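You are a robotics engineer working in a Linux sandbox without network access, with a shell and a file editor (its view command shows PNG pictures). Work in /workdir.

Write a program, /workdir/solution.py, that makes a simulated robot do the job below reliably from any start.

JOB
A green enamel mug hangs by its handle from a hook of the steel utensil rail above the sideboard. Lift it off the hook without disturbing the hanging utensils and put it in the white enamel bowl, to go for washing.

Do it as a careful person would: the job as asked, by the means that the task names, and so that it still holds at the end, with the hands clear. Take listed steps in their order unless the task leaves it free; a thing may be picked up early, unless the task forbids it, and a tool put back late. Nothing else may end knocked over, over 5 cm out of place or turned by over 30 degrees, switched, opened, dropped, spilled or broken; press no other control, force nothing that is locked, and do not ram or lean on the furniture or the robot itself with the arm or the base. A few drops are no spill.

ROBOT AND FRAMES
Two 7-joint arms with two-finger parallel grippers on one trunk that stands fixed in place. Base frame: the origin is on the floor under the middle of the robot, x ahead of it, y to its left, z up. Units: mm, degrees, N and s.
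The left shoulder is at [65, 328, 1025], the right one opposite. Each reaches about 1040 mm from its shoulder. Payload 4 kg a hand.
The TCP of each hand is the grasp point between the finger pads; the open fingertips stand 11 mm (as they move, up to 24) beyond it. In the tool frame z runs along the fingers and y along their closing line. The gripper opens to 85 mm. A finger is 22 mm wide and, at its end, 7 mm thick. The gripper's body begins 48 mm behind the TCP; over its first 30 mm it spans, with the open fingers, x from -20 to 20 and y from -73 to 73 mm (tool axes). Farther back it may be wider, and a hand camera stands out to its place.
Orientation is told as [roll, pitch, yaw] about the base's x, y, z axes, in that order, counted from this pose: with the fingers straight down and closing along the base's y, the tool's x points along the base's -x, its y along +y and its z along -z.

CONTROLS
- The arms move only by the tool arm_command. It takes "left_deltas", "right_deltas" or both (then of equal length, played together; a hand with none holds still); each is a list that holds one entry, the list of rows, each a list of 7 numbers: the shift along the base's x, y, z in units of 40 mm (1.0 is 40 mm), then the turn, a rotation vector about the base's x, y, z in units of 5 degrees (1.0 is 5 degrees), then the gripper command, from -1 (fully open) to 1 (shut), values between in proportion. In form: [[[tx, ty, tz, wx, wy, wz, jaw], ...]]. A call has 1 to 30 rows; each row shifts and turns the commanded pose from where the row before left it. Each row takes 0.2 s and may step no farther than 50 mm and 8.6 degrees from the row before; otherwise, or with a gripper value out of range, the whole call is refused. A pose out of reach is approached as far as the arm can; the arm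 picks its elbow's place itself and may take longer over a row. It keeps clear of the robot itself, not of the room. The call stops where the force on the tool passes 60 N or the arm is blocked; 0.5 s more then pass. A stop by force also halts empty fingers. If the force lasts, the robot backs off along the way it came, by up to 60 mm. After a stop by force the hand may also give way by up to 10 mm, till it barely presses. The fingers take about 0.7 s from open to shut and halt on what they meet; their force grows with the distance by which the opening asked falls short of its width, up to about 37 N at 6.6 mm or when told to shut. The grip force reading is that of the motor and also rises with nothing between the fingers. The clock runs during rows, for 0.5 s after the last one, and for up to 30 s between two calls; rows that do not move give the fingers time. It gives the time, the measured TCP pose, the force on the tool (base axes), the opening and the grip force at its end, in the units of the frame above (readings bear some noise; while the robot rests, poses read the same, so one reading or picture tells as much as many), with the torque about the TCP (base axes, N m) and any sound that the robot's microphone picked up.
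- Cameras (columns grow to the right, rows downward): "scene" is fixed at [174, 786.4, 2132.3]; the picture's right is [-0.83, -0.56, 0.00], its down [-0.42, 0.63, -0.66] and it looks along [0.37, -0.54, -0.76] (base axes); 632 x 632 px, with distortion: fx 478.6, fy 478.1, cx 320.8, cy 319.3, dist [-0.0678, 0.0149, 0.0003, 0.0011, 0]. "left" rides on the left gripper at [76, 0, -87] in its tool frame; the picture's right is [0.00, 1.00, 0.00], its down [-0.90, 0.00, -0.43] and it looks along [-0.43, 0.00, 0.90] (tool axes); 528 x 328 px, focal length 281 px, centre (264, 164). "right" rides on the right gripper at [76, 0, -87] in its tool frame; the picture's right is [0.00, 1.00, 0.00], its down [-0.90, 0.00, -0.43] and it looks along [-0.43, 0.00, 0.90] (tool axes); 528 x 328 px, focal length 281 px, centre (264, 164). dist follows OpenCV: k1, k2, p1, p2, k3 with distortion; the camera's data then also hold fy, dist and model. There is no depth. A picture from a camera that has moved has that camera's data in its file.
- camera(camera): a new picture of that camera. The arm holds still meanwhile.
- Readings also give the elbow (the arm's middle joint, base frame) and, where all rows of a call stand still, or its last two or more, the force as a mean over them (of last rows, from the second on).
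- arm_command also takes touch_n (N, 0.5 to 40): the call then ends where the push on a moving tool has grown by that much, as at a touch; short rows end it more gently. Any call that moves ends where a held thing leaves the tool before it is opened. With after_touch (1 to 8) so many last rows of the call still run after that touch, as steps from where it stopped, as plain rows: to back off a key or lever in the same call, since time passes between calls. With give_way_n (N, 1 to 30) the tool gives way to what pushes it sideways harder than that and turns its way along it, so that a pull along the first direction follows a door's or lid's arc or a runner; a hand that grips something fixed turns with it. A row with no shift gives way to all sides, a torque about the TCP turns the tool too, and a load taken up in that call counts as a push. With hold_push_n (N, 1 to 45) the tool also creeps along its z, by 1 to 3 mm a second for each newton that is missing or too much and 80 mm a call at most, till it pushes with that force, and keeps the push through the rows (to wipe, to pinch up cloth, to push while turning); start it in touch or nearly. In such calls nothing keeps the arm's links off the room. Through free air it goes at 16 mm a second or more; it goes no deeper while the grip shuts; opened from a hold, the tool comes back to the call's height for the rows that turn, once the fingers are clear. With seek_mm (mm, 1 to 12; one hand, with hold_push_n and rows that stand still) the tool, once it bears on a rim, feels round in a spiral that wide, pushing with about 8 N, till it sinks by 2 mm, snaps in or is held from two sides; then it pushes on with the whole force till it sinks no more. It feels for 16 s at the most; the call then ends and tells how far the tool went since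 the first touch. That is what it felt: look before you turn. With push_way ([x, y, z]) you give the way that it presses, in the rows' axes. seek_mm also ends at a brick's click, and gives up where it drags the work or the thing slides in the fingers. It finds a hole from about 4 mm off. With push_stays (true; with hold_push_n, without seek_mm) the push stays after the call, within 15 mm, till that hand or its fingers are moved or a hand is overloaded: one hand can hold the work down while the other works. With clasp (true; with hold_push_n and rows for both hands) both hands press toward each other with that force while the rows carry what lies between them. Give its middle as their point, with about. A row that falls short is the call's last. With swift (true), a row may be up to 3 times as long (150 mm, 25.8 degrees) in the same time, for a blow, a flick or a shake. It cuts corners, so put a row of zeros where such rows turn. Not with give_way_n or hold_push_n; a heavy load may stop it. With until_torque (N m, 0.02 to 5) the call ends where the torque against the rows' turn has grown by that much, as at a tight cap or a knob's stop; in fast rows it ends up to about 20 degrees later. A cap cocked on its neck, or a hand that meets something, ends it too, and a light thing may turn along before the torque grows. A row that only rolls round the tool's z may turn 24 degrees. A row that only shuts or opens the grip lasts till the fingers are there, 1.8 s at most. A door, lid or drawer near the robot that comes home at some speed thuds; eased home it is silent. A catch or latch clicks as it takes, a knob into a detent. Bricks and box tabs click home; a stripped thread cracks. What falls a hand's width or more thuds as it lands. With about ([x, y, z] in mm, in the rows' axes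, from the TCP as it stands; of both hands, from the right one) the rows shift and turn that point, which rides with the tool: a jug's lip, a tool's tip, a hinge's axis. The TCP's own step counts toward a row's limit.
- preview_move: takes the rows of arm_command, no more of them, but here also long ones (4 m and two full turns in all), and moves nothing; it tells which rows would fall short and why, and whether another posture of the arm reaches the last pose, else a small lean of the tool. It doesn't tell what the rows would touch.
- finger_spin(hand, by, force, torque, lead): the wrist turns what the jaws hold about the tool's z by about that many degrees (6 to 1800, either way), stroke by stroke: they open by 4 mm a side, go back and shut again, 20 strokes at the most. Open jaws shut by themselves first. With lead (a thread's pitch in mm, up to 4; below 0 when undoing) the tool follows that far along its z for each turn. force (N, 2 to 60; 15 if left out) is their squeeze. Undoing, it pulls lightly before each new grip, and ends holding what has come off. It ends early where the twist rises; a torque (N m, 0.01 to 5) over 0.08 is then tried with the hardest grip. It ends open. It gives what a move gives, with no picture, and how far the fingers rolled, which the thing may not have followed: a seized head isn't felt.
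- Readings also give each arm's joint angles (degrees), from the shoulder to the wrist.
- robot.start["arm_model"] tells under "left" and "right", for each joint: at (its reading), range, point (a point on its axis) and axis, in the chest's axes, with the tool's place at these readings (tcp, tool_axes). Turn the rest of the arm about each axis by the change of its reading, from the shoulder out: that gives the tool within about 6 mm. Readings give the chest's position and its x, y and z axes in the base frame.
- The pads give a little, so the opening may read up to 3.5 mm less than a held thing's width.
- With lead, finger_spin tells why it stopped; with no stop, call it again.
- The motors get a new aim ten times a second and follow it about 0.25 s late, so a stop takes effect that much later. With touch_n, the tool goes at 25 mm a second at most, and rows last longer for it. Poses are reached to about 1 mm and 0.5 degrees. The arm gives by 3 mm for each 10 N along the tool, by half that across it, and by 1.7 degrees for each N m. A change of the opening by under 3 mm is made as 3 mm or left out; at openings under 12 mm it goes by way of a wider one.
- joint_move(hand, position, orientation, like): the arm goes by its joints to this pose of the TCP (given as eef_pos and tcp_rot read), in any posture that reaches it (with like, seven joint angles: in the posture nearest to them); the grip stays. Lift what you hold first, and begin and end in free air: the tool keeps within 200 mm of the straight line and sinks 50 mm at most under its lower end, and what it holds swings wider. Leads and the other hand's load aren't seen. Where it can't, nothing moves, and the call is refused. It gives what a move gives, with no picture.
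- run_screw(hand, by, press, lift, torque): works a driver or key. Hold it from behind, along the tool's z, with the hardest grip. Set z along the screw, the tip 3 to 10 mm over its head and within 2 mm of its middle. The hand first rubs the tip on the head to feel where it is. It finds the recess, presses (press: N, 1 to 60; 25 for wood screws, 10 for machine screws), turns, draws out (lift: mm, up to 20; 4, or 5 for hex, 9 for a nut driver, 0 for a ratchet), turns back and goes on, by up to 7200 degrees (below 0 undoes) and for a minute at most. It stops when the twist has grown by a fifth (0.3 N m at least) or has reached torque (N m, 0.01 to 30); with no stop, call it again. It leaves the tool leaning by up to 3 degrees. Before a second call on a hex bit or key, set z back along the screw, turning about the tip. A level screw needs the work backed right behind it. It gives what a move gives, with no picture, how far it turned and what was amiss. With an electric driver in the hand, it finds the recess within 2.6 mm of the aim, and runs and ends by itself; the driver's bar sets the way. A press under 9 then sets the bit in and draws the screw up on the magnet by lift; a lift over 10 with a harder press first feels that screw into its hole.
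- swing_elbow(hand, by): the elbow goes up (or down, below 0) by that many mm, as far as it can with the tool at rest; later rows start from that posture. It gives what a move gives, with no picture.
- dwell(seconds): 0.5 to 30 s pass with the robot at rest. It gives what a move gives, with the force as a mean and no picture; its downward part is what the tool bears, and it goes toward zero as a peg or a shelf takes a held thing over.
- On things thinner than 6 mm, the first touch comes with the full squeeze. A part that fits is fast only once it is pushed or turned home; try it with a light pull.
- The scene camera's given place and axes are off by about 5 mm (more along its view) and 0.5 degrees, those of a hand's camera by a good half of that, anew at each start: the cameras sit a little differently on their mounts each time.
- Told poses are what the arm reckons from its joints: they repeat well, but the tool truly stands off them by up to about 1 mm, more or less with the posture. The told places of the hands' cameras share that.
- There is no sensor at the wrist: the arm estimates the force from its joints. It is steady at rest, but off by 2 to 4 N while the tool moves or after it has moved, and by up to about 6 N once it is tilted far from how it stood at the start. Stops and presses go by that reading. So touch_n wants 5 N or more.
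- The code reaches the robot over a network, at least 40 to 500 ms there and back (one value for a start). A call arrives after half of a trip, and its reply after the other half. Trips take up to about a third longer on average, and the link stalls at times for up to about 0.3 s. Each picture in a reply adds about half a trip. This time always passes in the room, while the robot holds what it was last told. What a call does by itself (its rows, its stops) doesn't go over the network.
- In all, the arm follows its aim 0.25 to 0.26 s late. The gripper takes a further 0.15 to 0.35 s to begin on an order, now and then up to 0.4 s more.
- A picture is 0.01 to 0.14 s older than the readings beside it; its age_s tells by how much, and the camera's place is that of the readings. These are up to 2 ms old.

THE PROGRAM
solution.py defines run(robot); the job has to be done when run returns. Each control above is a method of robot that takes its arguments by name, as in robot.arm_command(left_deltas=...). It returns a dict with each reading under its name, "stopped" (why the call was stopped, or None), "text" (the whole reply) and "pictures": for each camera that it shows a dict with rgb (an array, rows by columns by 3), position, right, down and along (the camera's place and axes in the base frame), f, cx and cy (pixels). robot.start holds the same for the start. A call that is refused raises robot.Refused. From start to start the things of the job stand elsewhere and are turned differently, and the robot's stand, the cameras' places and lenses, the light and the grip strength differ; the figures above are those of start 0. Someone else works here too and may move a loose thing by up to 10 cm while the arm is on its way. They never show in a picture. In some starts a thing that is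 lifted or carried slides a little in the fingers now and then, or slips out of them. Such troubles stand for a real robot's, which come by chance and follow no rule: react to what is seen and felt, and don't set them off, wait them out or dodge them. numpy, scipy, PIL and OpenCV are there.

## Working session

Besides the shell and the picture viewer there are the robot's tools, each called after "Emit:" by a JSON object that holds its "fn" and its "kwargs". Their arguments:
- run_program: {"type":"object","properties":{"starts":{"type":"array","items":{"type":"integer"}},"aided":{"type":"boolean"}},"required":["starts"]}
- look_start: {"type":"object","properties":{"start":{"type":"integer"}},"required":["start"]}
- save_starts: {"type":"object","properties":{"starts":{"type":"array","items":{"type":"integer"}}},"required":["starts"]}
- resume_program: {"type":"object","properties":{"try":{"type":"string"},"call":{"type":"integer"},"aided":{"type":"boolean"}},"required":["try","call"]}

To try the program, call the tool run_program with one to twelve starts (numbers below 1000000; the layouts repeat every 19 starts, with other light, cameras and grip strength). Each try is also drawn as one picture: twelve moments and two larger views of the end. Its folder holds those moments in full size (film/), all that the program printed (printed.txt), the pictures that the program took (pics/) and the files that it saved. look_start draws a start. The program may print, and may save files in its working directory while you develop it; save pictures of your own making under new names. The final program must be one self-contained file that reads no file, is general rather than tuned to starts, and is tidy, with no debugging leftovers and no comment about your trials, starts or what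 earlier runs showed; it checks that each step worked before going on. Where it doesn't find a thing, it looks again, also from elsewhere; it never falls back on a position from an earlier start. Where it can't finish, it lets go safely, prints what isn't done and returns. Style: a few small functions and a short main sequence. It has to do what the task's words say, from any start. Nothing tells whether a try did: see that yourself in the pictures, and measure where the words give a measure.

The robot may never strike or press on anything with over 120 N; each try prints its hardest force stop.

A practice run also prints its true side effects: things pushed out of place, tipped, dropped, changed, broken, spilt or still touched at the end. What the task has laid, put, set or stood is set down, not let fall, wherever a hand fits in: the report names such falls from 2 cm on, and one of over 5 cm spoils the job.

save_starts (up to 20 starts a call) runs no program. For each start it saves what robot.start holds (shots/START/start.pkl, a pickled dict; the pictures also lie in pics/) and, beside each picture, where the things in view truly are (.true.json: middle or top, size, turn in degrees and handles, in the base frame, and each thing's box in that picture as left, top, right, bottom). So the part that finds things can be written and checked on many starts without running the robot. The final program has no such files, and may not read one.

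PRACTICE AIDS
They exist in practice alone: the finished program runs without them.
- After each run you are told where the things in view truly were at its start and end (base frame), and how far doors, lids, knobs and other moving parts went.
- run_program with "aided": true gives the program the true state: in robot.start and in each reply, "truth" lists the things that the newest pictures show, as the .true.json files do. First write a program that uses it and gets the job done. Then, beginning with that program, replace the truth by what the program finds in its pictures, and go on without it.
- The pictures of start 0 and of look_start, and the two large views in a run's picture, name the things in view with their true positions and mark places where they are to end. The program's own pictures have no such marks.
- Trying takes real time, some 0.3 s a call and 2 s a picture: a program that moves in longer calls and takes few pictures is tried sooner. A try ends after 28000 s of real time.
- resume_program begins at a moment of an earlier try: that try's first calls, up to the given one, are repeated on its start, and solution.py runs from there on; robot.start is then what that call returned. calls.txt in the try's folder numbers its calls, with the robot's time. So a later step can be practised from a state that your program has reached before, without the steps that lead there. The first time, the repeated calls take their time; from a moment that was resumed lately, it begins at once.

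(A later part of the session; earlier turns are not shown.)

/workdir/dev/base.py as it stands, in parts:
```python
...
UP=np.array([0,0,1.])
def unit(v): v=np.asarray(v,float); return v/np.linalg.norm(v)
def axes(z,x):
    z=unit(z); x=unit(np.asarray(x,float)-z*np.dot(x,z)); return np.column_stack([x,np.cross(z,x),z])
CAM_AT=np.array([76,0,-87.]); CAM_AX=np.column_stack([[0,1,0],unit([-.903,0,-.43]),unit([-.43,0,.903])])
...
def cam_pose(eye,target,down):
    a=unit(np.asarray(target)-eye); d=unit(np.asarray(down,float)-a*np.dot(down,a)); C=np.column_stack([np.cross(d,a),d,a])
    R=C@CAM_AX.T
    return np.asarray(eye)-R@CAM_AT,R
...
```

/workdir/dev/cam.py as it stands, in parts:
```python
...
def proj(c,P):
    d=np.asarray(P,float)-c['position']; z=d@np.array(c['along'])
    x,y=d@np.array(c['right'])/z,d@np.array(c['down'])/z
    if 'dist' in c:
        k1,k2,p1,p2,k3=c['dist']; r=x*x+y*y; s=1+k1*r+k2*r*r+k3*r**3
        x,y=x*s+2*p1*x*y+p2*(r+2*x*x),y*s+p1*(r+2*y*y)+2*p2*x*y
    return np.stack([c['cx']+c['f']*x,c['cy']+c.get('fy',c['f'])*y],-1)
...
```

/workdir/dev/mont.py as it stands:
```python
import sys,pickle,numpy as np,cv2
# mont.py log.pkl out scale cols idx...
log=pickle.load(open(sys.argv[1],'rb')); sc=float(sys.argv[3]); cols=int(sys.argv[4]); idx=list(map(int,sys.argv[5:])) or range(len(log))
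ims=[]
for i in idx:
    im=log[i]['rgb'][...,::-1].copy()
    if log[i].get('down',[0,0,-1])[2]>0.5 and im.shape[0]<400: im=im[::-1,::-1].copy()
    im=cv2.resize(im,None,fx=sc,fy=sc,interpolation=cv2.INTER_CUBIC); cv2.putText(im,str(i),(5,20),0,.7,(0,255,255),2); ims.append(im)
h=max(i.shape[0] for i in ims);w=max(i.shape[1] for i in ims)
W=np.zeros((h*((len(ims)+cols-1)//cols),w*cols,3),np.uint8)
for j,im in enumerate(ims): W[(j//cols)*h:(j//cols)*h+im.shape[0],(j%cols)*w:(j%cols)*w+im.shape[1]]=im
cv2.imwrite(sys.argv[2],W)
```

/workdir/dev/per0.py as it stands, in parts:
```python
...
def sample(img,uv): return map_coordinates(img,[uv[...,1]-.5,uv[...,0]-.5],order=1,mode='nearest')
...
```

Emit:
{"fn": "run_program", "kwargs": {"starts": [7], "aided": true}}

```text
start 7: the program ran to its end; ended at 45 s after 50 calls; force stops 0; side effects: none; picture: runs/005_start7/film.png
truly, at the start (base frame, mm): enamel mug middle [716.0, -313.0, 1558.0], turned 89.0 degrees; enamel bowl middle [376.0, -309.0, 886.0], turned 21.0 degrees; basil drawer middle [635.0, 283.0, 1164.0], slid to 0.0 (shut 0.0, open 117.0); vanilla drawer middle [635.0, 283.0, 1064.0], slid to 0.0 (shut 0.0, open 117.0); sesame drawer middle [635.0, 418.0, 1164.0], slid to 0.0 (shut 0.0, open 117.0); tamarind drawer middle [635.0, 418.0, 1064.0], slid to 0.0 (shut 0.0, open 117.0); dried shrimp drawer middle [635.0, 283.0, 1264.0], slid to 0.0 (shut 0.0, open 117.0); locust bean drawer middle [635.0, 418.0, 1264.0], slid to 0.0 (shut 0.0, open 117.0); lantern middle [410.0, -100.0, 971.0], turned -90.0 degrees; lantern switch middle [361.0, -118.0, 900.0], turned to -9.0 degrees (shut -9.0, open 9.0); mint drawer middle [635.0, 148.0, 1164.0], slid to 0.0 (shut 0.0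, open 117.0); allspice drawer middle [635.0, 148.0, 1064.0], slid to 0.0 (shut 0.0, open 117.0); lantern charger middle [570.0, -350.0, 870.0], turned -90.0 degrees; hibiscus drawer middle [635.0, -122.0, 1164.0], slid to 0.0 (shut 0.0, open 117.0); mustard seed drawer middle [635.0, 553.0, 1164.0], slid to 0.0 (shut 0.0, open 117.0); mace drawer middle [635.0, -122.0, 1064.0], slid to 0.0 (shut 0.0, open 117.0)
truly, at the end (base frame, mm): enamel mug middle [366.0, -299.0, 900.0], turned 141.0 degrees; enamel bowl middle [375.0, -308.0, 886.0], turned 21.0 degrees; lantern middle [410.0, -100.0, 971.0], turned -90.0 degrees; lantern switch middle [361.0, -118.0, 900.0], turned to -9.0 degrees (shut -9.0, open 9.0); basil drawer middle [635.0, 283.0, 1164.0], slid to 0.0 (shut 0.0, open 117.0); vanilla drawer middle [635.0, 283.0, 1064.0], slid to 0.0 (shut 0.0, open 117.0); sesame drawer middle [635.0, 418.0, 1164.0], slid to 0.0 (shut 0.0, open 117.0); lantern charger middle [570.0, -350.0, 870.0], turned -90.0 degrees; tamarind drawer middle [635.0, 418.0, 1064.0], slid to 0.0 (shut 0.0, open 117.0); dried shrimp drawer middle [635.0, 283.0, 1264.0], slid to 0.0 (shut 0.0, open 117.0); mace drawer middle [635.0, -122.0, 1064.0], slid to 0.0 (shut 0.0, open 117.0); locust bean drawer middle [635.0, 418.0, 1264.0], slid to 0.0 (shut 0.0, open 117.0); hibiscus drawer middle [635.0, -122.0, 1164.0], slid to 0.0 (shut 0.0, open 117.0); mint drawer middle [635.0, 148.0, 1164.0], slid to 0.0 (shut 0.0, open 117.0); allspice drawer middle [635.0, 148.0, 1064.0], slid to 0.0 (shut 0.0, open 117.0); mustard seed drawer middle [635.0, 553.0, 1164.0], slid to 0.0 (shut 0.0, open 117.0)
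truly, parts that move: basil drawer slides from 0 (shut) to 117 (open) mm: 0 at the start, 0 to 0 on the way, 0 at the end; vanilla drawer slides from 0 (shut) to 117 (open) mm: 0 at the start, 0 to 0 on the way, 0 at the end; sesame drawer slides from 0 (shut) to 117 (open) mm: 0 at the start, 0 to 0 on the way, 0 at the end; tamarind drawer slides from 0 (shut) to 117 (open) mm: 0 at the start, 0 to 0 on the way, 0 at the end; dried shrimp drawer slides from 0 (shut) to 117 (open) mm: 0 at the start, 0 to 0 on the way, 0 at the end; locust bean drawer slides from 0 (shut) to 117 (open) mm: 0 at the start, 0 to 0 on the way, 0 at the end; lantern switch turns from -9 (shut) to 9 (open) degrees: -9 at the start, -9 to -9 on the way, -9 at the end; mint drawer slides from 0 (shut) to 117 (open) mm: 0 at the start, 0 to 0 on the way, 0 at the end
1, -87.6, 74.0, -174.9] elb [222.1, -434.0, 1398.9] stop None
  err [12.   0.1 -6.4] [-0.   4.5 -0.1]
([689.0, -311.0, 1578.0], 56.0, 71)
un30 t 26.1 p [682.1, -341.9, 1570.3] rot [97.0, -29.7, -46.9] F [2.0, -1.7, -3.9] T [0.74, -0.14, 0.36] w 77.5 29.0 q [-29.7, 26.9, 0.5, 37.2, -89.9, 75.3, -175.4] elb [222.8, -429.0, 1399.9] stop None
  err [17.4  0.4 -8. ] [ 0.1  4.2 -0.2]
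un50 t 26.9 p [675.6, -341.9, 1570.2] rot [97.0, -29.2, -46.9] F [3.6, -1.1, -3.6] T [0.51, 0.02, 0.24] w 77.5 28.2 q [-30.2, 25.7, 0.2, 39.2, -90.1, 75.6, -175.0] elb [214.9, -427.0, 1404.0] stop None
  err [30.9  0.4 -8.1] [-0.2  3.9 -0.2]
out t 28.3 p [584.7, -341.5, 1530.2] rot [96.7, -29.1, -47.1] F [2.2, -2.0, -3.0] T [0.52, -0.14, 0.27] w 77.5 28.4 q [-37.6, 11.1, -0.7, 67.8, -94.3, 82.1, -161.1] elb [120.9, -384.0, 1438.0] stop None
  err [-0.9  0.4  0. ] [ 0.1 -0.3  0.3]
([590.0, -311.0, 1539.0], 54.0, 71)
hover t 32.4 p [381.0, -312.4, 1086.2] rot [-0.1, -55.1, 90.2] F [1.6, -0.9, -0.7] T [0.2, 0.08, 0.02] w 77.5 28.4 q [-38.2, 18.0, -2.3, 103.1, -41.3, 96.6, -44.4] elb [158.8, -415.0, 1425.1] stop None
  err [0.4 0.5 0.2] [-0.1  0.1 -0.1]
([366.0, -298.0, 1062.0], 141.0, 1)
low t 34.2 p [380.5, -313.3, 951.3] rot [0.0, -55.1, 90.1] F [1.0, -0.6, -2.5] T [0.29, 0.07, -0.1] w 77.5 28.5 q [-37.8, 31.2, -1.6, 113.6, -41.6, 78.8, -28.7] elb [229.0, -468.1, 1385.0] stop None
  err [-0.1 -0.4  0.3] [-0.1 -0.  -0.1]
([365.0, -299.0, 927.0], 141.0, 1)
touch t 37.2 p [381.0, -313.6, 925.6] rot [-0.1, -55.1, 90.1] F [2.7, -0.2, -0.5] T [0.3, 0.19, 0.33] w 77.5 29.0 q [-37.7, 34.4, -1.5, 114.6, -42.2, 75.6, -25.7] elb [244.0, -480.1, 1371.9] stop stopped in row 11 (right hand): the force on the tool changed by as much as was asked; the commanded pose now lies on the row's line, as far along as the tool got
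  err [ 0.4 -0.7  7.6] [-0.1  0.1 -0. ]
([366.0, -299.0, 901.0], 141.0, 1) ([375.0, -308.0, 886.0], 21.0, 0)
([366.0, -299.0, 900.0], 141.0, 0)
back t 40.3 p [380.3, -379.2, 972.0] rot [0.5, -54.7, 89.4] F [3.3, 1.8, 0.9] T [-0.05, 0.37, 0.29] w 85.1 0.1 q [-42.5, 32.3, 1.4, 104.5, -36.7, 88.2, -29.6] elb [221.9, -486.0, 1380.0] stop None
  err [-0.6 -0.1  0.5] [ 0.4 -0.3  0.2]
([366.0, -299.0, 900.0], 141.0, 0) ([375.0, -308.0, 886.0], 21.0, 0)
view t 45.0 p [394.0, -309.2, 1076.5] rot [-0.1, 21.3, 0.2] F [-1.4, -1.3, -1.4] T [0.05, -0.1, -0.22] w 85.1 0.2 q [18.7, 19.5, 23.2, 82.1, -5.8, 101.1, -175.1] elb [197.0, -289.9, 1421.1] stop None
  err [-0.5 -0.2 -0.6] [ 0.1  0.3 -0.2]
```

```bash
cd /workdir; head -42 runs/005_start7/printed.txt | cut -c1-260;  python3 dev/mont.py runs/005_start7/log.pkl dev/v.png 0.85 4
```

```text
view t 1.4 p [394.3, -310.0, 1076.8] rot [-0.1, 21.9, -0.2] F [0.1, -1.4, -0.5] T [-0.08, 0.1, -0.29] w 85.1 0.1 q [-137.3, -37.3, -100.3, 79.4, -24.2, 110.4, -144.9] elb [242.0, -144.1, 1356.1] stop None
  err [-0.2 -1.  -0.3] [ 0.1 -0.3  0.2]
view t 6.0 p [382.2, -329.2, 1411.6] rot [-173.8, -86.5, 173.7] F [0.5, -4.8, -2.1] T [0.2, 0.08, 0.69] w 85.1 0.1 q [-49.8, -45.1, -2.1, 122.0, -84.5, 48.3, -104.0] elb [-137.0, -106.1, 1322.1] stop None
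  err [-0.2  0.8  0.6] [0.4 0.1 0.1]
view t 8.6 p [593.7, -320.6, 1551.1] rot [0.0, -81.0, 0.1] F [0.8, -2.3, 0.8] T [0.14, 0.5, 0.49] w 85.1 0.0 q [-88.3, -15.8, -54.6, 65.1, -50.7, 49.0, -150.7] elb [48.0, -211.1, 1428.0] stop None
  err [-0.1 -0.6 -0.1] [-0.   0.  -0.1]
view t 10.2 p [610.1, -364.3, 1541.0] rot [2.0, -87.2, 20.9] F [3.8, -1.3, -3.5] T [0.4, -0.16, 0.36] w 85.1 0.1 q [-75.2, 4.4, -49.9, 66.5, -66.6, 53.9, -118.2] elb [59.9, -358.9, 1445.0] stop None
  err [ 0.3  0.4 -0. ] [-0.2  0.2 -0.1]
pre t 13.0 p [666.4, -398.7, 1525.6] rot [111.7, -39.7, -54.9] F [3.8, 1.4, -1.9] T [0.49, -0.24, 0.04] w 85.1 0.1 q [-58.8, 35.6, -54.1, 53.8, -74.0, 64.2, -143.6] elb [177.8, -539.9, 1370.1] stop None
  err [0.6 0.7 0.4] [ 0.1 -0.  -0.3]
in t 16.8 p [715.8, -342.6, 1547.5] rot [111.7, -39.8, -55.0] F [2.2, -0.8, -2.7] T [0.48, -0.07, 0.18] w 85.1 0.0 q [-46.0, 36.9, -50.4, 45.1, -70.1, 57.7, -148.2] elb [227.1, -514.0, 1363.9] stop None
  err [-0.2 -1.1 -0.5] [ 0.2  0.  -0.2]
([716.0, -313.0, 1558.0], 89.0, 69)
grip t 19.0 p [715.6, -342.3, 1548.5] rot [112.1, -39.5, -55.7] F [3.0, -1.4, -0.1] T [0.59, -0.03, -0.09] w 77.5 28.9 q [-46.5, 36.5, -50.8, 46.1, -70.8, 56.8, -147.4] elb [223.9, -513.8, 1366.1] stop None
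([717.0, -312.0, 1558.0], 94.0, 70)
un3 t 20.1 p [708.1, -341.9, 1553.3] rot [107.7, -37.4, -53.0] F [2.6, 0.8, -4.2] T [0.62, -0.24, -0.16] w 77.5 28.6 q [-46.3, 34.6, -48.4, 44.4, -68.3, 58.2, -155.1] elb [217.1, -505.0, 1374.1] stop None
  err [-0.2  0.4 -1.4] [ 0.3 -0.   0. ]
un7 t 21.2 p [698.4, -342.1, 1562.9] rot [101.9, -33.1, -49.7] F [3.9, 0.5, -1.7] T [0.29, 0.15, 0.21] w 77.5 28.8 q [-45.2, 32.5, -44.7, 40.3, -64.3, 60.9, -167.6] elb [212.1, -493.2, 1382.0] stop None
  err [0.4 0.2 0.4] [-0.1 -0.4  0.1]
un10 t 22.1 p [690.3, -342.2, 1568.1] rot [97.9, -30.4, -47.4] F [3.5, -0.6, -3.5] T [0.46, -0.05, 0.34] w 77.5 28.8 q [-41.2, 30.5, -32.8, 36.0, -67.9, 66.4, -175.4] elb [214.1, -474.1, 1389.1] stop None
  err [0.5 0.1 0.4] [ 0.1  0.3 -0.1]
un14 t 23.2 p [688.6, -342.4, 1568.7] rot [97.6, -29.8, -47.3] F [2.3, -0.6, -5.5] T [0.79, -0.09, 0.17] w 77.5 29.0 q [-36.6, 28.7, -18.6, 36.3, -77.8, 70.1, -175.2] elb [217.9, -454.0, 1394.9] stop None
  err [ 7.9 -0.1 -3.6] [-0.1  4.7 -0.1]
([693.0, -312.0, 1577.0], 56.0, 71)
un18 t 24.4 p [687.4, -342.3, 1568.8] rot [97.5, -29.7, -47.1] F [3.3, -0.4, -3.8] T [0.65, -0.05, 0.26] w 77.5 28.9 q [-32.8, 27.9, -8.0, 36.5, -84.8, 72.8, -175.0] elb [221.9, -441.1, 1397.0] stop None
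  err [10.7  0.  -5.5] [-0.2  4.5 -0.2]
un22 t 25.1 p [684.7, -342.2, 1569.9] rot [97.4, -29.8, -47.2] F [1.9, -1.0, -3.4] T [0.45, 0.07, 0.27] w 77.5 28.7 q [-31.2, 27.3, -3.7, 37.1, -87.6, 74.0, -174.9] elb [222.1, -434.0, 1398.9] stop None
  err [12.   0.1 -6.4] [-0.   4.5 -0.1]
([689.0, -311.0, 1578.0], 56.0, 71)
un30 t 26.1 p [682.1, -341.9, 1570.3] rot [97.0, -29.7, -46.9] F [2.0, -1.7, -3.9] T [0.74, -0.14, 0.36] w 77.5 29.0 q [-29.7, 26.9, 0.5, 37.2, -89.9, 75.3, -175.4] elb [222.8, -429.0, 1399.9] stop None
  err [17.4  0.4 -8. ] [ 0.1  4.2 -0.2]
un50 t 26.9 p [675.6, -341.9, 1570.2] rot [97.0, -29.2, -46.9] F [3.6, -1.1, -3.6] T [0.51, 0.02, 0.24] w 77.5 28.2 q [-30.2, 25.7, 0.2, 39.2, -90.1, 75.6, -175.0] elb [214.9, -427.0, 1404.0] stop None
  err [30.9  0.4 -8.1] [-0.2  3.9 -0.2]
out t 28.3 p [584.7, -341.5, 1530.2] rot [96.7, -29.1, -47.1] F [2.2, -2.0, -3.0] T [0.52, -0.14, 0.27] w 77.5 28.4 q [-37.6, 11.1, -0.7, 67.8, -94.3, 82.1, -161.1] elb [120.9, -384.0, 1438.0] stop None
  err [-0.9  0.4  0. ] [ 0.1 -0.3  0.3]
([590.0, -311.0, 1539.0], 54.0, 71)
hover t 32.4 p [381.0, -312.4, 1086.2] rot [-0.1, -55.1, 90.2] F [1.6, -0.9, -0.7] T [0.2, 0.08, 0.02] w 77.5 28.4 q [-38.2, 18.0, -2.3, 103.1, -41.3, 96.6, -44.4] elb [158.8, -415.0, 1425.1] stop None
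  err [0.4 0.5 0.2] [-0.1  0.1 -0.1]
([366.0, -298.0, 1062.0], 141.0, 1)
low t 34.2 p [380.5, -313.3, 951.3] rot [0.0, -55.1, 90.1] F [1.0, -0.6, -2.5] T [0.29, 0.07, -0.1] w 77.5 28.5 q [-37.8, 31.2, -1.6, 113.6, -41.6, 78.8, -28.7] elb [229.0, -468.1, 1385.0] stop None
  err [-0.1 -0.4  0.3] [-0.1 -0.  -0.1]
([365.0, -299.0, 927.0], 141.0, 1)
```

View /workdir/dev/v.png

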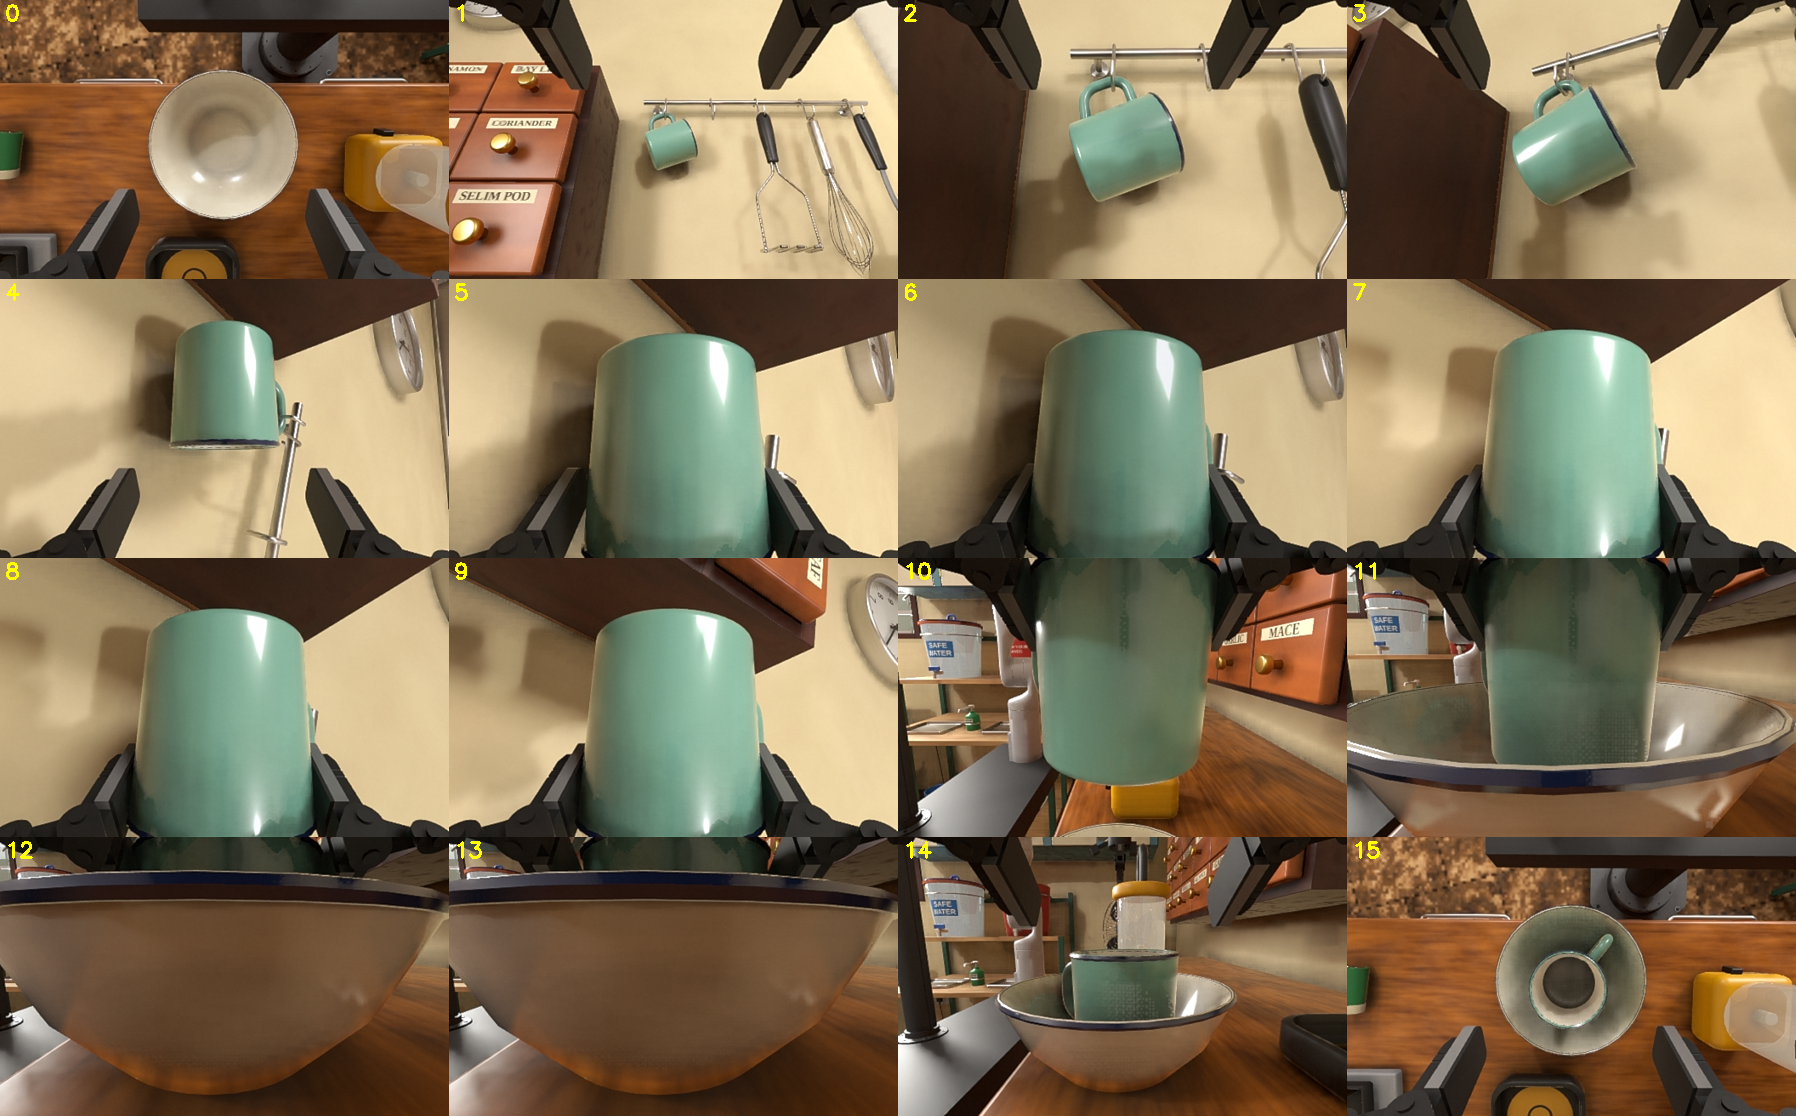

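```bash
cd /workdir; cat > dev/kin.py <<'E'
from base import *
from scipy.optimize import least_squares
class Kin:
    def __init__(s,start,hand):
        m=start['arm_model'][hand]; s.at=np.array(m['at']); s.pt=np.array(m['point'])+start['chest position']; s.ax=np.array(m['axis']); s.ax/=np.linalg.norm(s.ax,axis=1)[:,None]
        s.tcp=np.array(m['tcp'])+start['chest position']; s.R=np.array(m['tool_axes']).T; s.lim=np.array(m['range'])
    def fk(s,q):
        R=np.eye(3);t=np.zeros(3);pts=[];axs=[]
        Qs=Rot.from_rotvec(s.ax*np.radians(np.array(q)-s.at)[:,None]).as_matrix()
        for p,Q,a in zip(s.pt,Qs,s.ax):
            pts.append(R@p+t); axs.append(R@a); t=t+R@(p-Q@p); R=R@Q
        return R@s.tcp+t,R@s.R,np.array(pts),np.array(axs)
    def ik(s,p,R,q0,sw):
        "sw: elbow swivel, degrees from straight up, + to the left"
        w=p-310*R[:,2]; sh=s.pt[1]; d=w-sh; L=np.linalg.norm(d); d/=L
        if L>733: return None
        x=(421**2-314.5**2+L*L)/(2*L); up=unit(UP-d*d[2]); e=sh+x*d+np.sqrt(max(421**2-x*x,0))*(up*np.cos(np.radians(sw))+np.cross(up,d)*np.sin(np.radians(sw)))
        q=np.array(q0,float)
        for it in range(60):
            a,b,pts,axs=s.fk(q); r=np.r_[p-a,200*Rot.from_matrix(R@b.T).as_rotvec(),.1*(e-pts[3])]
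            J=np.vstack([np.cross(axs,a-pts).T,200*axs.T,.1*(np.cross(axs,pts[3]-pts)*(np.arange(7)<3)[:,None]).T])
            dq=np.degrees(np.linalg.solve(J.T@J+np.eye(7)*2,J.T@r)); q+=dq*min(1,20/abs(dq).max())
            if abs(dq).max()<.05: break
        return q
E
cat > dev/ik1.py <<'E'
from kin import *
import json
np.set_printoptions(precision=0,suppress=True,linewidth=170)
def frames(i):
    s=pickle.load(open(f'../shots/{i}/start.pkl','rb')); t={x['name']:x for x in json.load(open(f'../shots/{i}/pics/000_scene.true.json'))['things']}
    m=t['enamel mug']; M=np.array(m['centre']); hand='left' if M[1]>0 else 'right'
    Z=Rot.from_euler('z',m['yaw']-89,degrees=True).as_matrix(); k=np.radians(21)
    ax=Z@[0,-np.cos(k),np.sin(k)]; h=Z@[0,np.sin(k),np.cos(k)]
    return s,hand,M-41*ax-19.5*h,ax,h,Z@[-1,0,0],Z@[0,-1,0],np.array(t['enamel bowl']['centre'])
if __name__=='__main__':
  for i in (0,1,3,7,8,9,15):
    s,hand,O,ax,h,n,right,B=frames(i); K=Kin(s,hand); print(i,hand,K.at)
    for phi,beta,th in((40,35,0),(40,35,20),(45,35,12),(45,38,12)):
        ph,be=np.radians([phi,beta]); r=n*np.cos(ph)-h*np.sin(ph); u=r*np.cos(be)+ax*np.sin(be); sd=ax*np.cos(be)-r*np.sin(be)
        G=O+64*ax; RG=axes(-u,-sd); piv=O+69.5*h+55*ax; Q=Rot.from_rotvec(-right*np.radians(th)).as_matrix()
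        p=piv+Q@(G-piv)+(22*n+23*UP)*(th>0); out=[]
        for sw in(-60,-30,0,30,60):
            q=K.ik(p,Q@RG,np.array([-40,30,0,45,-70,60,-150])*(1 if hand=='right' else np.array([1,1,1,1,-1,1,-1])),sw); out.append(q[4:] if q is not None else None)
        print('  ',phi,beta,th,*out)
E
cd dev; python3 ik1.py
```

```text
0 left [111. -35.  65.  93.  32. 102. 137.]
   40 35 0 [ 44.  41. 155.] [ 76.  54. 145.] [102.  69. 144.] [127.  82. 150.] [154.  92. 162.]
   40 35 20 [ 20.  55. 198.] [ 53.  62. 187.] [ 82.  72. 182.] [111.  83. 183.] [140.  93. 189.]
   45 35 12 [ 35.  47. 173.] [ 68.  57. 162.] [ 95.  71. 160.] [122.  84. 164.] [150.  94. 174.]
   45 38 12 [ 33.  53. 176.] [ 65.  62. 166.] [ 93.  74. 164.] [121.  86. 167.] [150.  94. 176.]
1 left [-109.  -21.  -77.   90.  -20.   94. -150.]
   40 35 0 [ 50.  38. 151.] [ 80.  54. 140.] [103.  72. 141.] [127.  88. 148.] [153. 100. 161.]
   40 35 20 [ 25.  52. 196.] [ 57.  61. 183.] [ 84.  74. 178.] [111.  88. 179.] [139. 100. 187.]
   45 35 12 [ 40.  44. 171.] [ 72.  57. 158.] [ 96.  74. 156.] [121.  89. 162.] [149. 102. 173.]
   45 38 12 [ 38.  50. 173.] [ 69.  62. 162.] [ 95.  77. 160.] [121.  91. 164.] [149. 102. 175.]
3 left [-107.  -15.  -83.   90.  -15.   92. -157.]
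   40 35 0 [ 48.  53. 156.] [ 77.  66. 148.] [103.  80. 148.] [129.  93. 154.] [158. 102. 165.]
   40 35 20 [ 30.  68. 193.] [ 59.  74. 186.] [ 87.  84. 183.] [115.  94. 185.] [146. 102. 191.]
   45 35 12 [ 42.  60. 172.] [ 71.  70. 164.] [ 97.  83. 163.] [125.  95. 167.] [155. 103. 177.]
   45 38 12 [ 40.  66. 175.] [ 69.  75. 168.] [ 96.  85. 167.] [124.  95. 170.] [155. 103. 179.]
7 right [-110.  -22.  -76.   90.  -21.   95. -148.]
   40 35 0 [ -47.   49. -154.] [ -79.   61. -147.] [-105.   74. -148.] [-130.   86. -154.] [-156.   94. -165.]
   40 35 20 [ -27.   63. -193.] [ -60.   69. -186.] [ -89.   78. -184.] [-116.   87. -186.] [-143.   94. -192.]
   45 35 12 [ -40.   55. -171.] [ -72.   65. -163.] [-100.   77. -163.] [-125.   88. -167.] [-152.   96. -177.]
   45 38 12 [ -38.   61. -174.] [ -70.   70. -168.] [ -99.   80. -167.] [-125.   89. -171.] [-152.   95. -179.]
8 right [-110.  -22.  -76.   90.  -21.   95. -148.]
   40 35 0 [ -52.   39. -148.] [ -83.   55. -139.] [-106.   73. -141.] [-128.   89. -149.] [-152.  100. -163.]
   40 35 20 [ -26.   51. -193.] [ -60.   61. -181.] [ -88.   76. -177.] [-113.   90. -180.] [-138.  102. -189.]
   45 35 12 [ -42.   44. -168.] [ -74.   59. -157.] [-100.   75. -156.] [-123.   91. -162.] [-148.  102. -175.]
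   45 38 12 [ -40.   50. -170.] [ -72.   63. -161.] [ -98.   78. -159.] [-122.   93. -165.] [-149.  103. -176.]
9 right [-110.  -22.  -76.   90.  -22.   95. -148.]
   40 35 0 [ -51.   54. -153.] [ -81.   67. -146.] [-107.   82. -147.] [-132.   95. -155.] [-159.  103. -167.]
   40 35 20 [ -33.   67. -191.] [ -64.   75. -184.] [ -93.   86. -182.] [-120.   96. -185.] [-147.  103. -192.]
   45 35 12 [ -44.   60. -169.] [ -75.   71. -162.] [-102.   85. -162.] [-128.   97. -168.] [-156.  105. -179.]
   45 38 12 [ -43.   66. -172.] [ -74.   76. -166.] [-101.   87. -166.] [-128.   97. -171.] [-156.  104. -180.]
15 right [117. -42.  60.  93.  37. 107. 128.]
   40 35 0 [ -45.    1. -145.] [ -98.   22. -115.] [-112.   41. -125.] [-125.   59. -138.] [-140.   74. -154.]
   40 35 20 [  36.   28. -245.] [ -24.   26. -206.] [ -69.   39. -184.] [ -94.   57. -181.] [-115.   73. -186.]
   45 35 12 [  27.   11. -226.] [ -67.   20. -154.] [ -96.   39. -149.] [-113.   58. -156.] [-130.   75. -167.]
   45 38 12 [   9.   16. -209.] [ -61.   26. -161.] [ -92.   44. -154.] [-111.   62. -158.] [-130.   78. -169.]
```

```bash
cd /workdir/dev; python3 -c "
from ik1 import *
for i in range(38):
    s,hand,O,ax,h,n,right,B=frames(i); K=Kin(s,hand); p,R,pts,axs=K.fk(np.zeros(7))
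    print(i,hand[0],K.at,pts[3]*0+s[hand+'_elbow'],axs[:,2].round().astype(int)[[0,2,4,6]],axs[[1,3,5],1].round().astype(int),R[:,0].round(), 'bowl rel',np.array([(B-O)@n,(B-O)@right]))
" | sed 's/\. / /g;s/  */ /g'
```

```text
0 l [111 -35 65 93 32 102 137.] [ 152 549 1373.] [-1 1 1 1] [1 1 1] [-1 0 0.] bowl rel [347 22.]
1 l [-109 -21 -77 90 -20 94 -150.] [ 100 181 1416.] [-1 1 1 1] [1 1 1] [-1 -0 -0.] bowl rel [346 -38.]
2 l [ -66 32 -108 90 31 100 140.] [ 138 537 1383.] [-1 1 1 1] [1 1 1] [-1 -0 -0.] bowl rel [348 130.]
3 l [-107 -15 -83 90 -15 92 -157.] [ 82 218 1430.] [-1 1 1 1] [1 1 1] [-1 0 0.] bowl rel [344 100.]
4 l [-109 -20 -78 90 -20 94 -150.] [ 99 184 1418.] [-1 1 1 1] [1 1 1] [-1 -0 -0.] bowl rel [328 41.]
5 l [ -66 32 -108 90 31 100 140.] [ 139 537 1383.] [-1 1 1 1] [1 1 1] [-1 0 0.] bowl rel [335 146.]
6 l [-109 -21 -78 90 -20 94 -149.] [ 100 182 1417.] [-1 1 1 1] [1 1 1] [-1 0 -0.] bowl rel [332 147.]
7 r [-110 -22 -76 90 -21 95 -148.] [ 106 -171 1412.] [ 1 -1 -1 -1] [1 1 1] [-1 0 -0.] bowl rel [340 27.]
8 r [-110 -22 -76 90 -21 95 -148.] [ 106 -173 1413.] [ 1 -1 -1 -1] [1 1 1] [-1 -0 -0.] bowl rel [321 42.]
9 r [-110 -22 -76 90 -22 95 -148.] [ 106 -173 1413.] [ 1 -1 -1 -1] [1 1 1] [-1 -0 -0.] bowl rel [330 -24.]
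10 l [ -66 33 -108 90 31 100 140.] [ 139 537 1383.] [-1 1 1 1] [1 1 1] [-1 0 0.] bowl rel [350 64.]
11 l [-109 -20 -78 90 -20 94 -150.] [ 99 184 1418.] [-1 1 1 1] [1 1 1] [-1 -0 -0.] bowl rel [348 114.]
12 r [-110 -22 -76 90 -22 95 -148.] [ 106 -173 1413.] [ 1 -1 -1 -1] [1 1 1] [-1 -0 0.] bowl rel [357 29.]
13 l [ -66 32 -108 90 31 100 140.] [ 138 537 1383.] [-1 1 1 1] [1 1 1] [-1 -0 0.] bowl rel [336 11.]
14 l [ -66 32 -108 90 31 100 140.] [ 138 537 1383.] [-1 1 1 1] [1 1 1] [-1 -0 -0.] bowl rel [337 133.]
15 r [117 -42 60 93 37 107 128.] [ 193 -574 1341.] [ 1 -1 -1 -1] [1 1 1] [-1 0 -0.] bowl rel [310 -35.]
16 l [ -66 32 -108 90 31 100 141.] [ 138 536 1383.] [-1 1 1 1] [1 1 1] [-1 -0 -0.] bowl rel [329 37.]
17 r [-110 -22 -76 90 -21 95 -148.] [ 106 -173 1413.] [ 1 -1 -1 -1] [1 1 1] [-1 0 0.] bowl rel [355 36.]
18 r [117 -42 60 93 37 107 128.] [ 193 -574 1341.] [ 1 -1 -1 -1] [1 1 1] [-1 0 0.] bowl rel [341 69.]
19 l [111 -35 65 93 32 102 137.] [ 152 548 1373.] [-1 1 1 1] [1 1 1] [-1 -0 -0.] bowl rel [347 22.]
20 l [-109 -20 -78 90 -20 94 -150.] [ 100 182 1417.] [-1 1 1 1] [1 1 1] [-1 -0 -0.] bowl rel [346 -38.]
21 l [ -66 32 -108 90 31 100 140.] [ 138 537 1383.] [-1 1 1 1] [1 1 1] [-1 -0 -0.] bowl rel [348 130.]
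22 l [-107 -15 -83 90 -15 92 -157.] [ 82 218 1430.] [-1 1 1 1] [1 1 1] [-1 0 0.] bowl rel [344 100.]
23 l [-109 -20 -78 90 -20 94 -150.] [ 99 184 1418.] [-1 1 1 1] [1 1 1] [-1 0 0.] bowl rel [328 41.]
24 l [ -66 32 -108 90 31 100 140.] [ 139 537 1383.] [-1 1 1 1] [1 1 1] [-1 0 0.] bowl rel [335 146.]
25 l [-109 -20 -78 90 -20 94 -150.] [ 100 182 1417.] [-1 1 1 1] [1 1 1] [-1 0 -0.] bowl rel [332 147.]
26 r [-110 -22 -76 90 -22 95 -148.] [ 105 -173 1413.] [ 1 -1 -1 -1] [1 1 1] [-1 0 0.] bowl rel [340 27.]
27 r [-110 -22 -76 90 -21 95 -148.] [ 106 -172 1412.] [ 1 -1 -1 -1] [1 1 1] [-1 -0 0.] bowl rel [321 42.]
28 r [-110 -22 -76 90 -21 95 -148.] [ 106 -173 1413.] [ 1 -1 -1 -1] [1 1 1] [-1 0 -0.] bowl rel [330 -24.]
29 l [ -66 32 -108 90 31 100 140.] [ 139 537 1383.] [-1 1 1 1] [1 1 1] [-1 0 0.] bowl rel [350 64.]
30 l [-109 -20 -78 90 -20 94 -150.] [ 99 184 1418.] [-1 1 1 1] [1 1 1] [-1 -0 -0.] bowl rel [348 114.]
31 r [-110 -22 -76 90 -21 95 -148.] [ 106 -172 1412.] [ 1 -1 -1 -1] [1 1 1] [-1 0 -0.] bowl rel [357 29.]
32 l [ -66 32 -108 90 31 100 140.] [ 138 537 1383.] [-1 1 1 1] [1 1 1] [-1 -0 0.] bowl rel [336 11.]
33 l [ -66 33 -108 90 31 100 141.] [ 139 537 1383.] [-1 1 1 1] [1 1 1] [-1 -0 -0.] bowl rel [337 133.]
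34 r [117 -42 60 93 37 107 128.] [ 193 -574 1341.] [ 1 -1 -1 -1] [1 1 1] [-1 0 0.] bowl rel [310 -35.]
35 l [ -66 33 -108 90 31 100 141.] [ 138 537 1383.] [-1 1 1 1] [1 1 1] [-1 0 0.] bowl rel [329 37.]
36 r [-110 -22 -76 90 -22 95 -148.] [ 106 -173 1413.] [ 1 -1 -1 -1] [1 1 1] [-1 -0 -0.] bowl rel [355 36.]
37 r [117 -42 60 93 37 107 128.] [ 193 -574 1341.] [ 1 -1 -1 -1] [1 1 1] [-1 0 -0.] bowl rel [341 69.]
```

```bash
cd /workdir/dev; python3 -c "
from cam import *
def hit(c,uv,ax,val):
    K=np.array([[c['f'],0,c['cx']],[0,c['fy'],c['cy']],[0,0,1]]); x=cv2.undistortPoints(np.array([[uv]],float),K,np.array(c['dist']))[0,0]
    d=c['along']+x[0]*c['right']+x[1]*c['down']; return np.round(c['position']+d*(val-c['position'][ax])/d[ax])
c=pickle.load(open('../shots/0/start.pkl','rb'))['pictures']['scene']
print('corner',hit(c,(342,2),0,770),hit(c,(333,340),0,770))
y=hit(c,(333,340),0,770)[1]
print('front',hit(c,(530,2),1,y),hit(c,(427,385),1,y))
print('table',hit(c,(313,340),2,855),hit(c,(438,402),2,855),hit(c,(322,628),2,855))
print('cab',hit(c,(114,254),0,770),hit(c,(190,308),2,1620))
c=pickle.load(open('../shots/1/start.pkl','rb'))['pictures']['scene']
print('corner',hit(c,(403,2),0,720),hit(c,(362,400),0,720)); y=hit(c,(362,400),0,720)[1]
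print('front',hit(c,(545,2),1,y),hit(c,(450,300),1,y))
"
```

```text
corner [ 770. -179. 1835.] [ 770. -185.  700.]
front [ 395. -185. 1893.] [ 379. -185.  721.]
table [762. -42. 855.] [303. -55. 855.] [265. 647. 855.]
cab [ 770.  494. 1630.] [ 592.  505. 1620.]
corner [ 720. -180. 1962.] [ 720. -167.  645.]
front [ 265. -167. 2039.] [ 327. -167. 1469.]
```

```bash
cd /workdir/dev; cat > room.py <<'E'
from ik1 import *
from cam import proj
# boxes in start-0 coordinates
BOXES={'wall':((770,-2000,0),(900,2000,2500)),'pillar':((300,-450,0),(770,-175,2500)),'cab':((543,497,1005),(770,1330,1632)),'table':((290,-55,0),(770,1500,855)),'lantern':((360,550,855),(460,650,1090)),'utens':((670,-60,1300),(770,240,1660)),'mug':((677,325,1485),(770,440,1665))}
def to_room(P,O,n,right): d=P-O; return np.stack([716-d@n,417.3-d@right,P[...,2]],-1)
def clearance(K,q,O,n,right,skip=()):
    p,R,pts,axs=K.fk(q); S=[(x,48) for a,b in((pts[1],pts[3]),(pts[3],pts[5]),(pts[5],p-110*R[:,2])) for x in np.linspace(a,b,6)]
    S+=[(p+R@v,r) for v,r in(((0,48,0),14),((0,-48,0),14),((0,55,-60),22),((0,-55,-60),22),((76,0,-92),24),((58,35,-150),22),((58,-35,-150),22))]
    P=to_room(np.array([x for x,r in S]),O,n,right); r=np.array([r for x,r in S])
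    o={k:(np.linalg.norm(np.maximum(np.maximum(np.array(a)-P,P-np.array(b)),0),axis=1)-r).min() for k,(a,b) in BOXES.items() if k not in skip}
    k=min(o,key=o.get); return round(o[k]),k
def camera(p,R): C=R@CAM_AX; return dict(position=p+R@CAM_AT,right=C[:,0],down=C[:,1],along=C[:,2],f=281,cx=264,cy=164)
if __name__=='__main__':
  for i in (0,1,2,3,4,7,8,9,15):
    s,hand,O,ax,h,n,right,B=frames(i); K=Kin(s,hand); sg=1 if hand=='left' else -1; mir=np.array([sg,1,sg,1,sg,1,sg]); S=K.pt[1]; C=O+41*ax
    eye=S+[260,-80,290]; p,R=cam_pose(eye,eye+[400,30,230],[0,-.5,1])
    q1=K.ik(p,R,np.array([40,0,0,110,80,50,150])*mir,0)
    pa,Ra=cam_pose(C+230*n+70*right-70*UP,C+15*UP,UP+.5*right); q2=K.ik(pa,Ra,q1,0)
    path=min(clearance(K,K.at+(q1-K.at)*t,O,n,right) for t in np.linspace(0,1,30)); path2=min(clearance(K,q1+(q2-q1)*t,O,n,right) for t in np.linspace(0,1,30))
    print(i,hand[0],p,q1*mir,'px',proj(camera(p,R),C),path,'|',q2*mir,path2)
E
python3 room.py| sed 's/\. / /g;s/  */ /g'
```

```text
0 l [ 409 239 1394.] [ 74 -16 1 120 97 91 102.] px [317 132.] (145, 'cab') | [ 1 -0 -29 70 74 62 139.] (69, 'utens')
1 l [ 399 239 1394.] [ 69 -17 -4 120 96 91 102.] px [329 140.] (138, 'cab') | [ 24 -6 -10 75 75 66 139.] (69, 'utens')
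2 l [ 399 243 1394.] [ 70 -17 -3 120 96 91 103.] px [300 158.] (107, 'cab') | [ 13 -1 -30 71 79 74 136.] (69, 'utens')
3 l [ 399 239 1394.] [ 69 -17 -4 120 96 91 102.] px [274 174.] (64, 'lantern') | [ 79 3 30 68 81 79 136.] (68, 'utens')
4 l [ 399 239 1394.] [ 69 -17 -4 120 96 91 102.] px [289 145.] (110, 'lantern') | [ 65 3 29 67 76 67 138.] (69, 'utens')
7 r [ 399 -417 1394.] [ 75 -17 -1 121 96 94 103.] px [293 143.] (115, 'lantern') | [ 23 2 -16 68 78 69 137.] (69, 'utens')
8 r [ 399 -417 1394.] [ 75 -17 -1 121 96 94 103.] px [334 137.] (121, 'cab') | [ 39 -7 3 77 77 67 138.] (69, 'utens')
9 r [ 399 -417 1394.] [ 75 -17 -1 121 96 94 103.] px [277 172.] (68, 'cab') | [ 39 2 -12 68 83 81 135.] (69, 'utens')
15 r [ 409 -417 1394.] [ 79 -17 4 120 98 94 103.] px [188 215.] (-8, 'pillar') | [ 19 -10 5 79 -8 25 213.] (52, 'utens')
```

```bash
cd /workdir/dev; cat > bowl1.py <<'E'
from per0 import *
import json,time
BOWL_R=84.
def project(pic,P):
    d=P-pic['position']; z=np.maximum(d@pic['along'],1)
    return np.stack([d@pic['right']/z*pic['f']+pic['cx'],d@pic['down']/z*pic['f']+pic['cy']],-1)
def grid(*ax): return np.stack(np.meshgrid(*ax),-1).reshape(-1,len(ax))
def rim_score(pic,cs,gap):
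    t=np.linspace(0,2*np.pi,40,endpoint=False); ring=np.stack([np.cos(t),np.sin(t),0*t],1)
    blue=np.log(cv2.GaussianBlur(pic['rgb'][...,2].astype(np.float32),(0,0),gap/3)+15)
    a,b=(project(pic,cs[:,None]+ring*(BOWL_R+g)) for g in(-gap,gap))
    seen=((b>1)&(b<np.array(blue.shape[::-1])-1)).all(-1)
    c=np.clip(sample(blue,a)-sample(blue,b),-.3,.7)/.7
    return (c*seen).sum(1)/np.maximum(seen.sum(1),24)
def find_bowl(pic):
    uv=grid(np.arange(0,528,8),np.arange(-24,328,8)); rays=pic['along']+np.outer(uv[:,0]-pic['cx'],pic['right'])/pic['f']+np.outer(uv[:,1]-pic['cy'],pic['down'])/pic['f']
    rays=rays[rays[:,2]<-.3]
    cs=np.vstack([pic['position']-rays/rays[:,2:]*h for h in np.geomspace(170,520,14)])
    s=rim_score(pic,cs,9); out=[]
    for k in range(3):
        c=c0=cs[s.argmax()]; s[np.linalg.norm(project(pic,cs)-project(pic,c0),axis=1)<40]=-1
        for gap,st in((6,3),(3,1.5),(1.5,.6)):
            r=np.arange(-5,6)*st; g=c+grid(r,r,r*1.5); sc=rim_score(pic,g,gap); c=g[sc.argmax()]
        out.append((rim_score(pic,c[None],4)[0],c))
    return sorted(out,key=lambda x:-x[0])
np.set_printoptions(precision=1,suppress=True)
E=[]
for i in range(38):
    s=pickle.load(open(f'../shots/{i}/start.pkl','rb')); t={x['name']:x for x in json.load(open(f'../shots/{i}/pics/000_scene.true.json'))['things']}
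    B=np.array(t['enamel bowl']['centre'])+[0,0,30]; h='left' if B[1]>0 else 'right'; o='left' if h=='right' else 'right'
    t0=time.time(); r=find_bowl(s['pictures'][h]); r2=find_bowl(s['pictures'][o]); E.append(r[0][1]-B)
    print(i,'%.2f %.2f other %.2f'%(r[0][0],r[1][0],r2[0][0]),r[0][1]-B,end=' | ' if i%2==0 else '\n')
print(np.mean(E,0),np.std(E,0),time.time()-t0)
E
python3 bowl1.py
```

```text
0 0.98 0.63 other 0.44 [1.2 1.5 1.5] | 1 1.00 0.60 other 0.40 [-2.3  1.5  2.7]
2 1.00 0.66 other 0.38 [-0.5  3.6  5. ] | 3 1.00 0.57 other 0.44 [-4.4  0.9  3.1]
4 0.99 0.55 other 0.48 [-3.9 -3.6  3.1] | 5 1.00 0.60 other 0.37 [0.7 2.1 4.7]
6 1.00 0.67 other 0.42 [-0.7 -3.2 -1.8] | 7 0.99 0.60 other 0.30 [ 4.2 -3.   5.1]
8 1.00 0.53 other 0.34 [-2.2  0.9  4.3] | 9 1.00 0.53 other 0.36 [-1.1 -1.6 -2.5]
10 1.00 0.40 other 0.40 [ 0.9 -0.  -5.2] | 11 0.89 0.52 other 0.51 [-4.1  1.5 -2.3]
12 0.98 0.62 other 0.28 [-4.4 -0.3  5.9] | 13 1.00 0.59 other 0.41 [-0.6  2.1  0.3]
14 1.00 0.43 other 0.42 [ 1.5 -3.7 -3.4] | 15 0.86 0.53 other 0.45 [-4.9 -2.3  5.7]
16 1.00 0.62 other 0.39 [-2.1  4.5  3.4] | 17 0.98 0.66 other 0.34 [ 0.6 -3.9  2.5]
18 0.99 0.53 other 0.44 [-3.3 -0.8  5.5] | 19 0.99 0.66 other 0.39 [-1.8  2.5  8.9]
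20 1.00 0.63 other 0.43 [-1.2 -4.2  3.4] | 21 1.00 0.53 other 0.39 [-2.4  1.6  4.7]
22 1.00 0.59 other 0.44 [-1.3  0.5 -0.7] | 23 0.98 0.53 other 0.50 [-3.6 -3.9  5.2]
24 1.00 0.56 other 0.43 [-0.9 -2.6  2.2] | 25 1.00 0.49 other 0.47 [-2.8 -1.   3.1]
26 0.98 0.62 other 0.28 [-0.8  2.6  2.8] | 27 1.00 0.57 other 0.41 [-2.4 -0.8  5.4]
28 1.00 0.54 other 0.33 [-2.9  2.7  7.2] | 29 1.00 0.59 other 0.43 [-5.4  3.  -3. ]
30 0.91 0.58 other 0.49 [-4.3  3.1  5.9] | 31 0.98 0.60 other 0.33 [-3.3  2.1  8.3]
32 1.00 0.57 other 0.36 [-4.  -0.1  5. ] | 33 1.00 0.57 other 0.40 [-2.  -1.2  2.5]
34 0.85 0.53 other 0.44 [-7.   1.4  7. ] | 35 1.00 0.54 other 0.42 [ 0.9 -2.4  2.1]
36 0.98 0.64 other 0.33 [-1.1  2.7 -0.3] | 37 0.99 0.54 other 0.46 [-2.   6.1 -2.7]
[-1.9  0.2  2.8] [2.2 2.6 3.4] 0.5950202941894531
```

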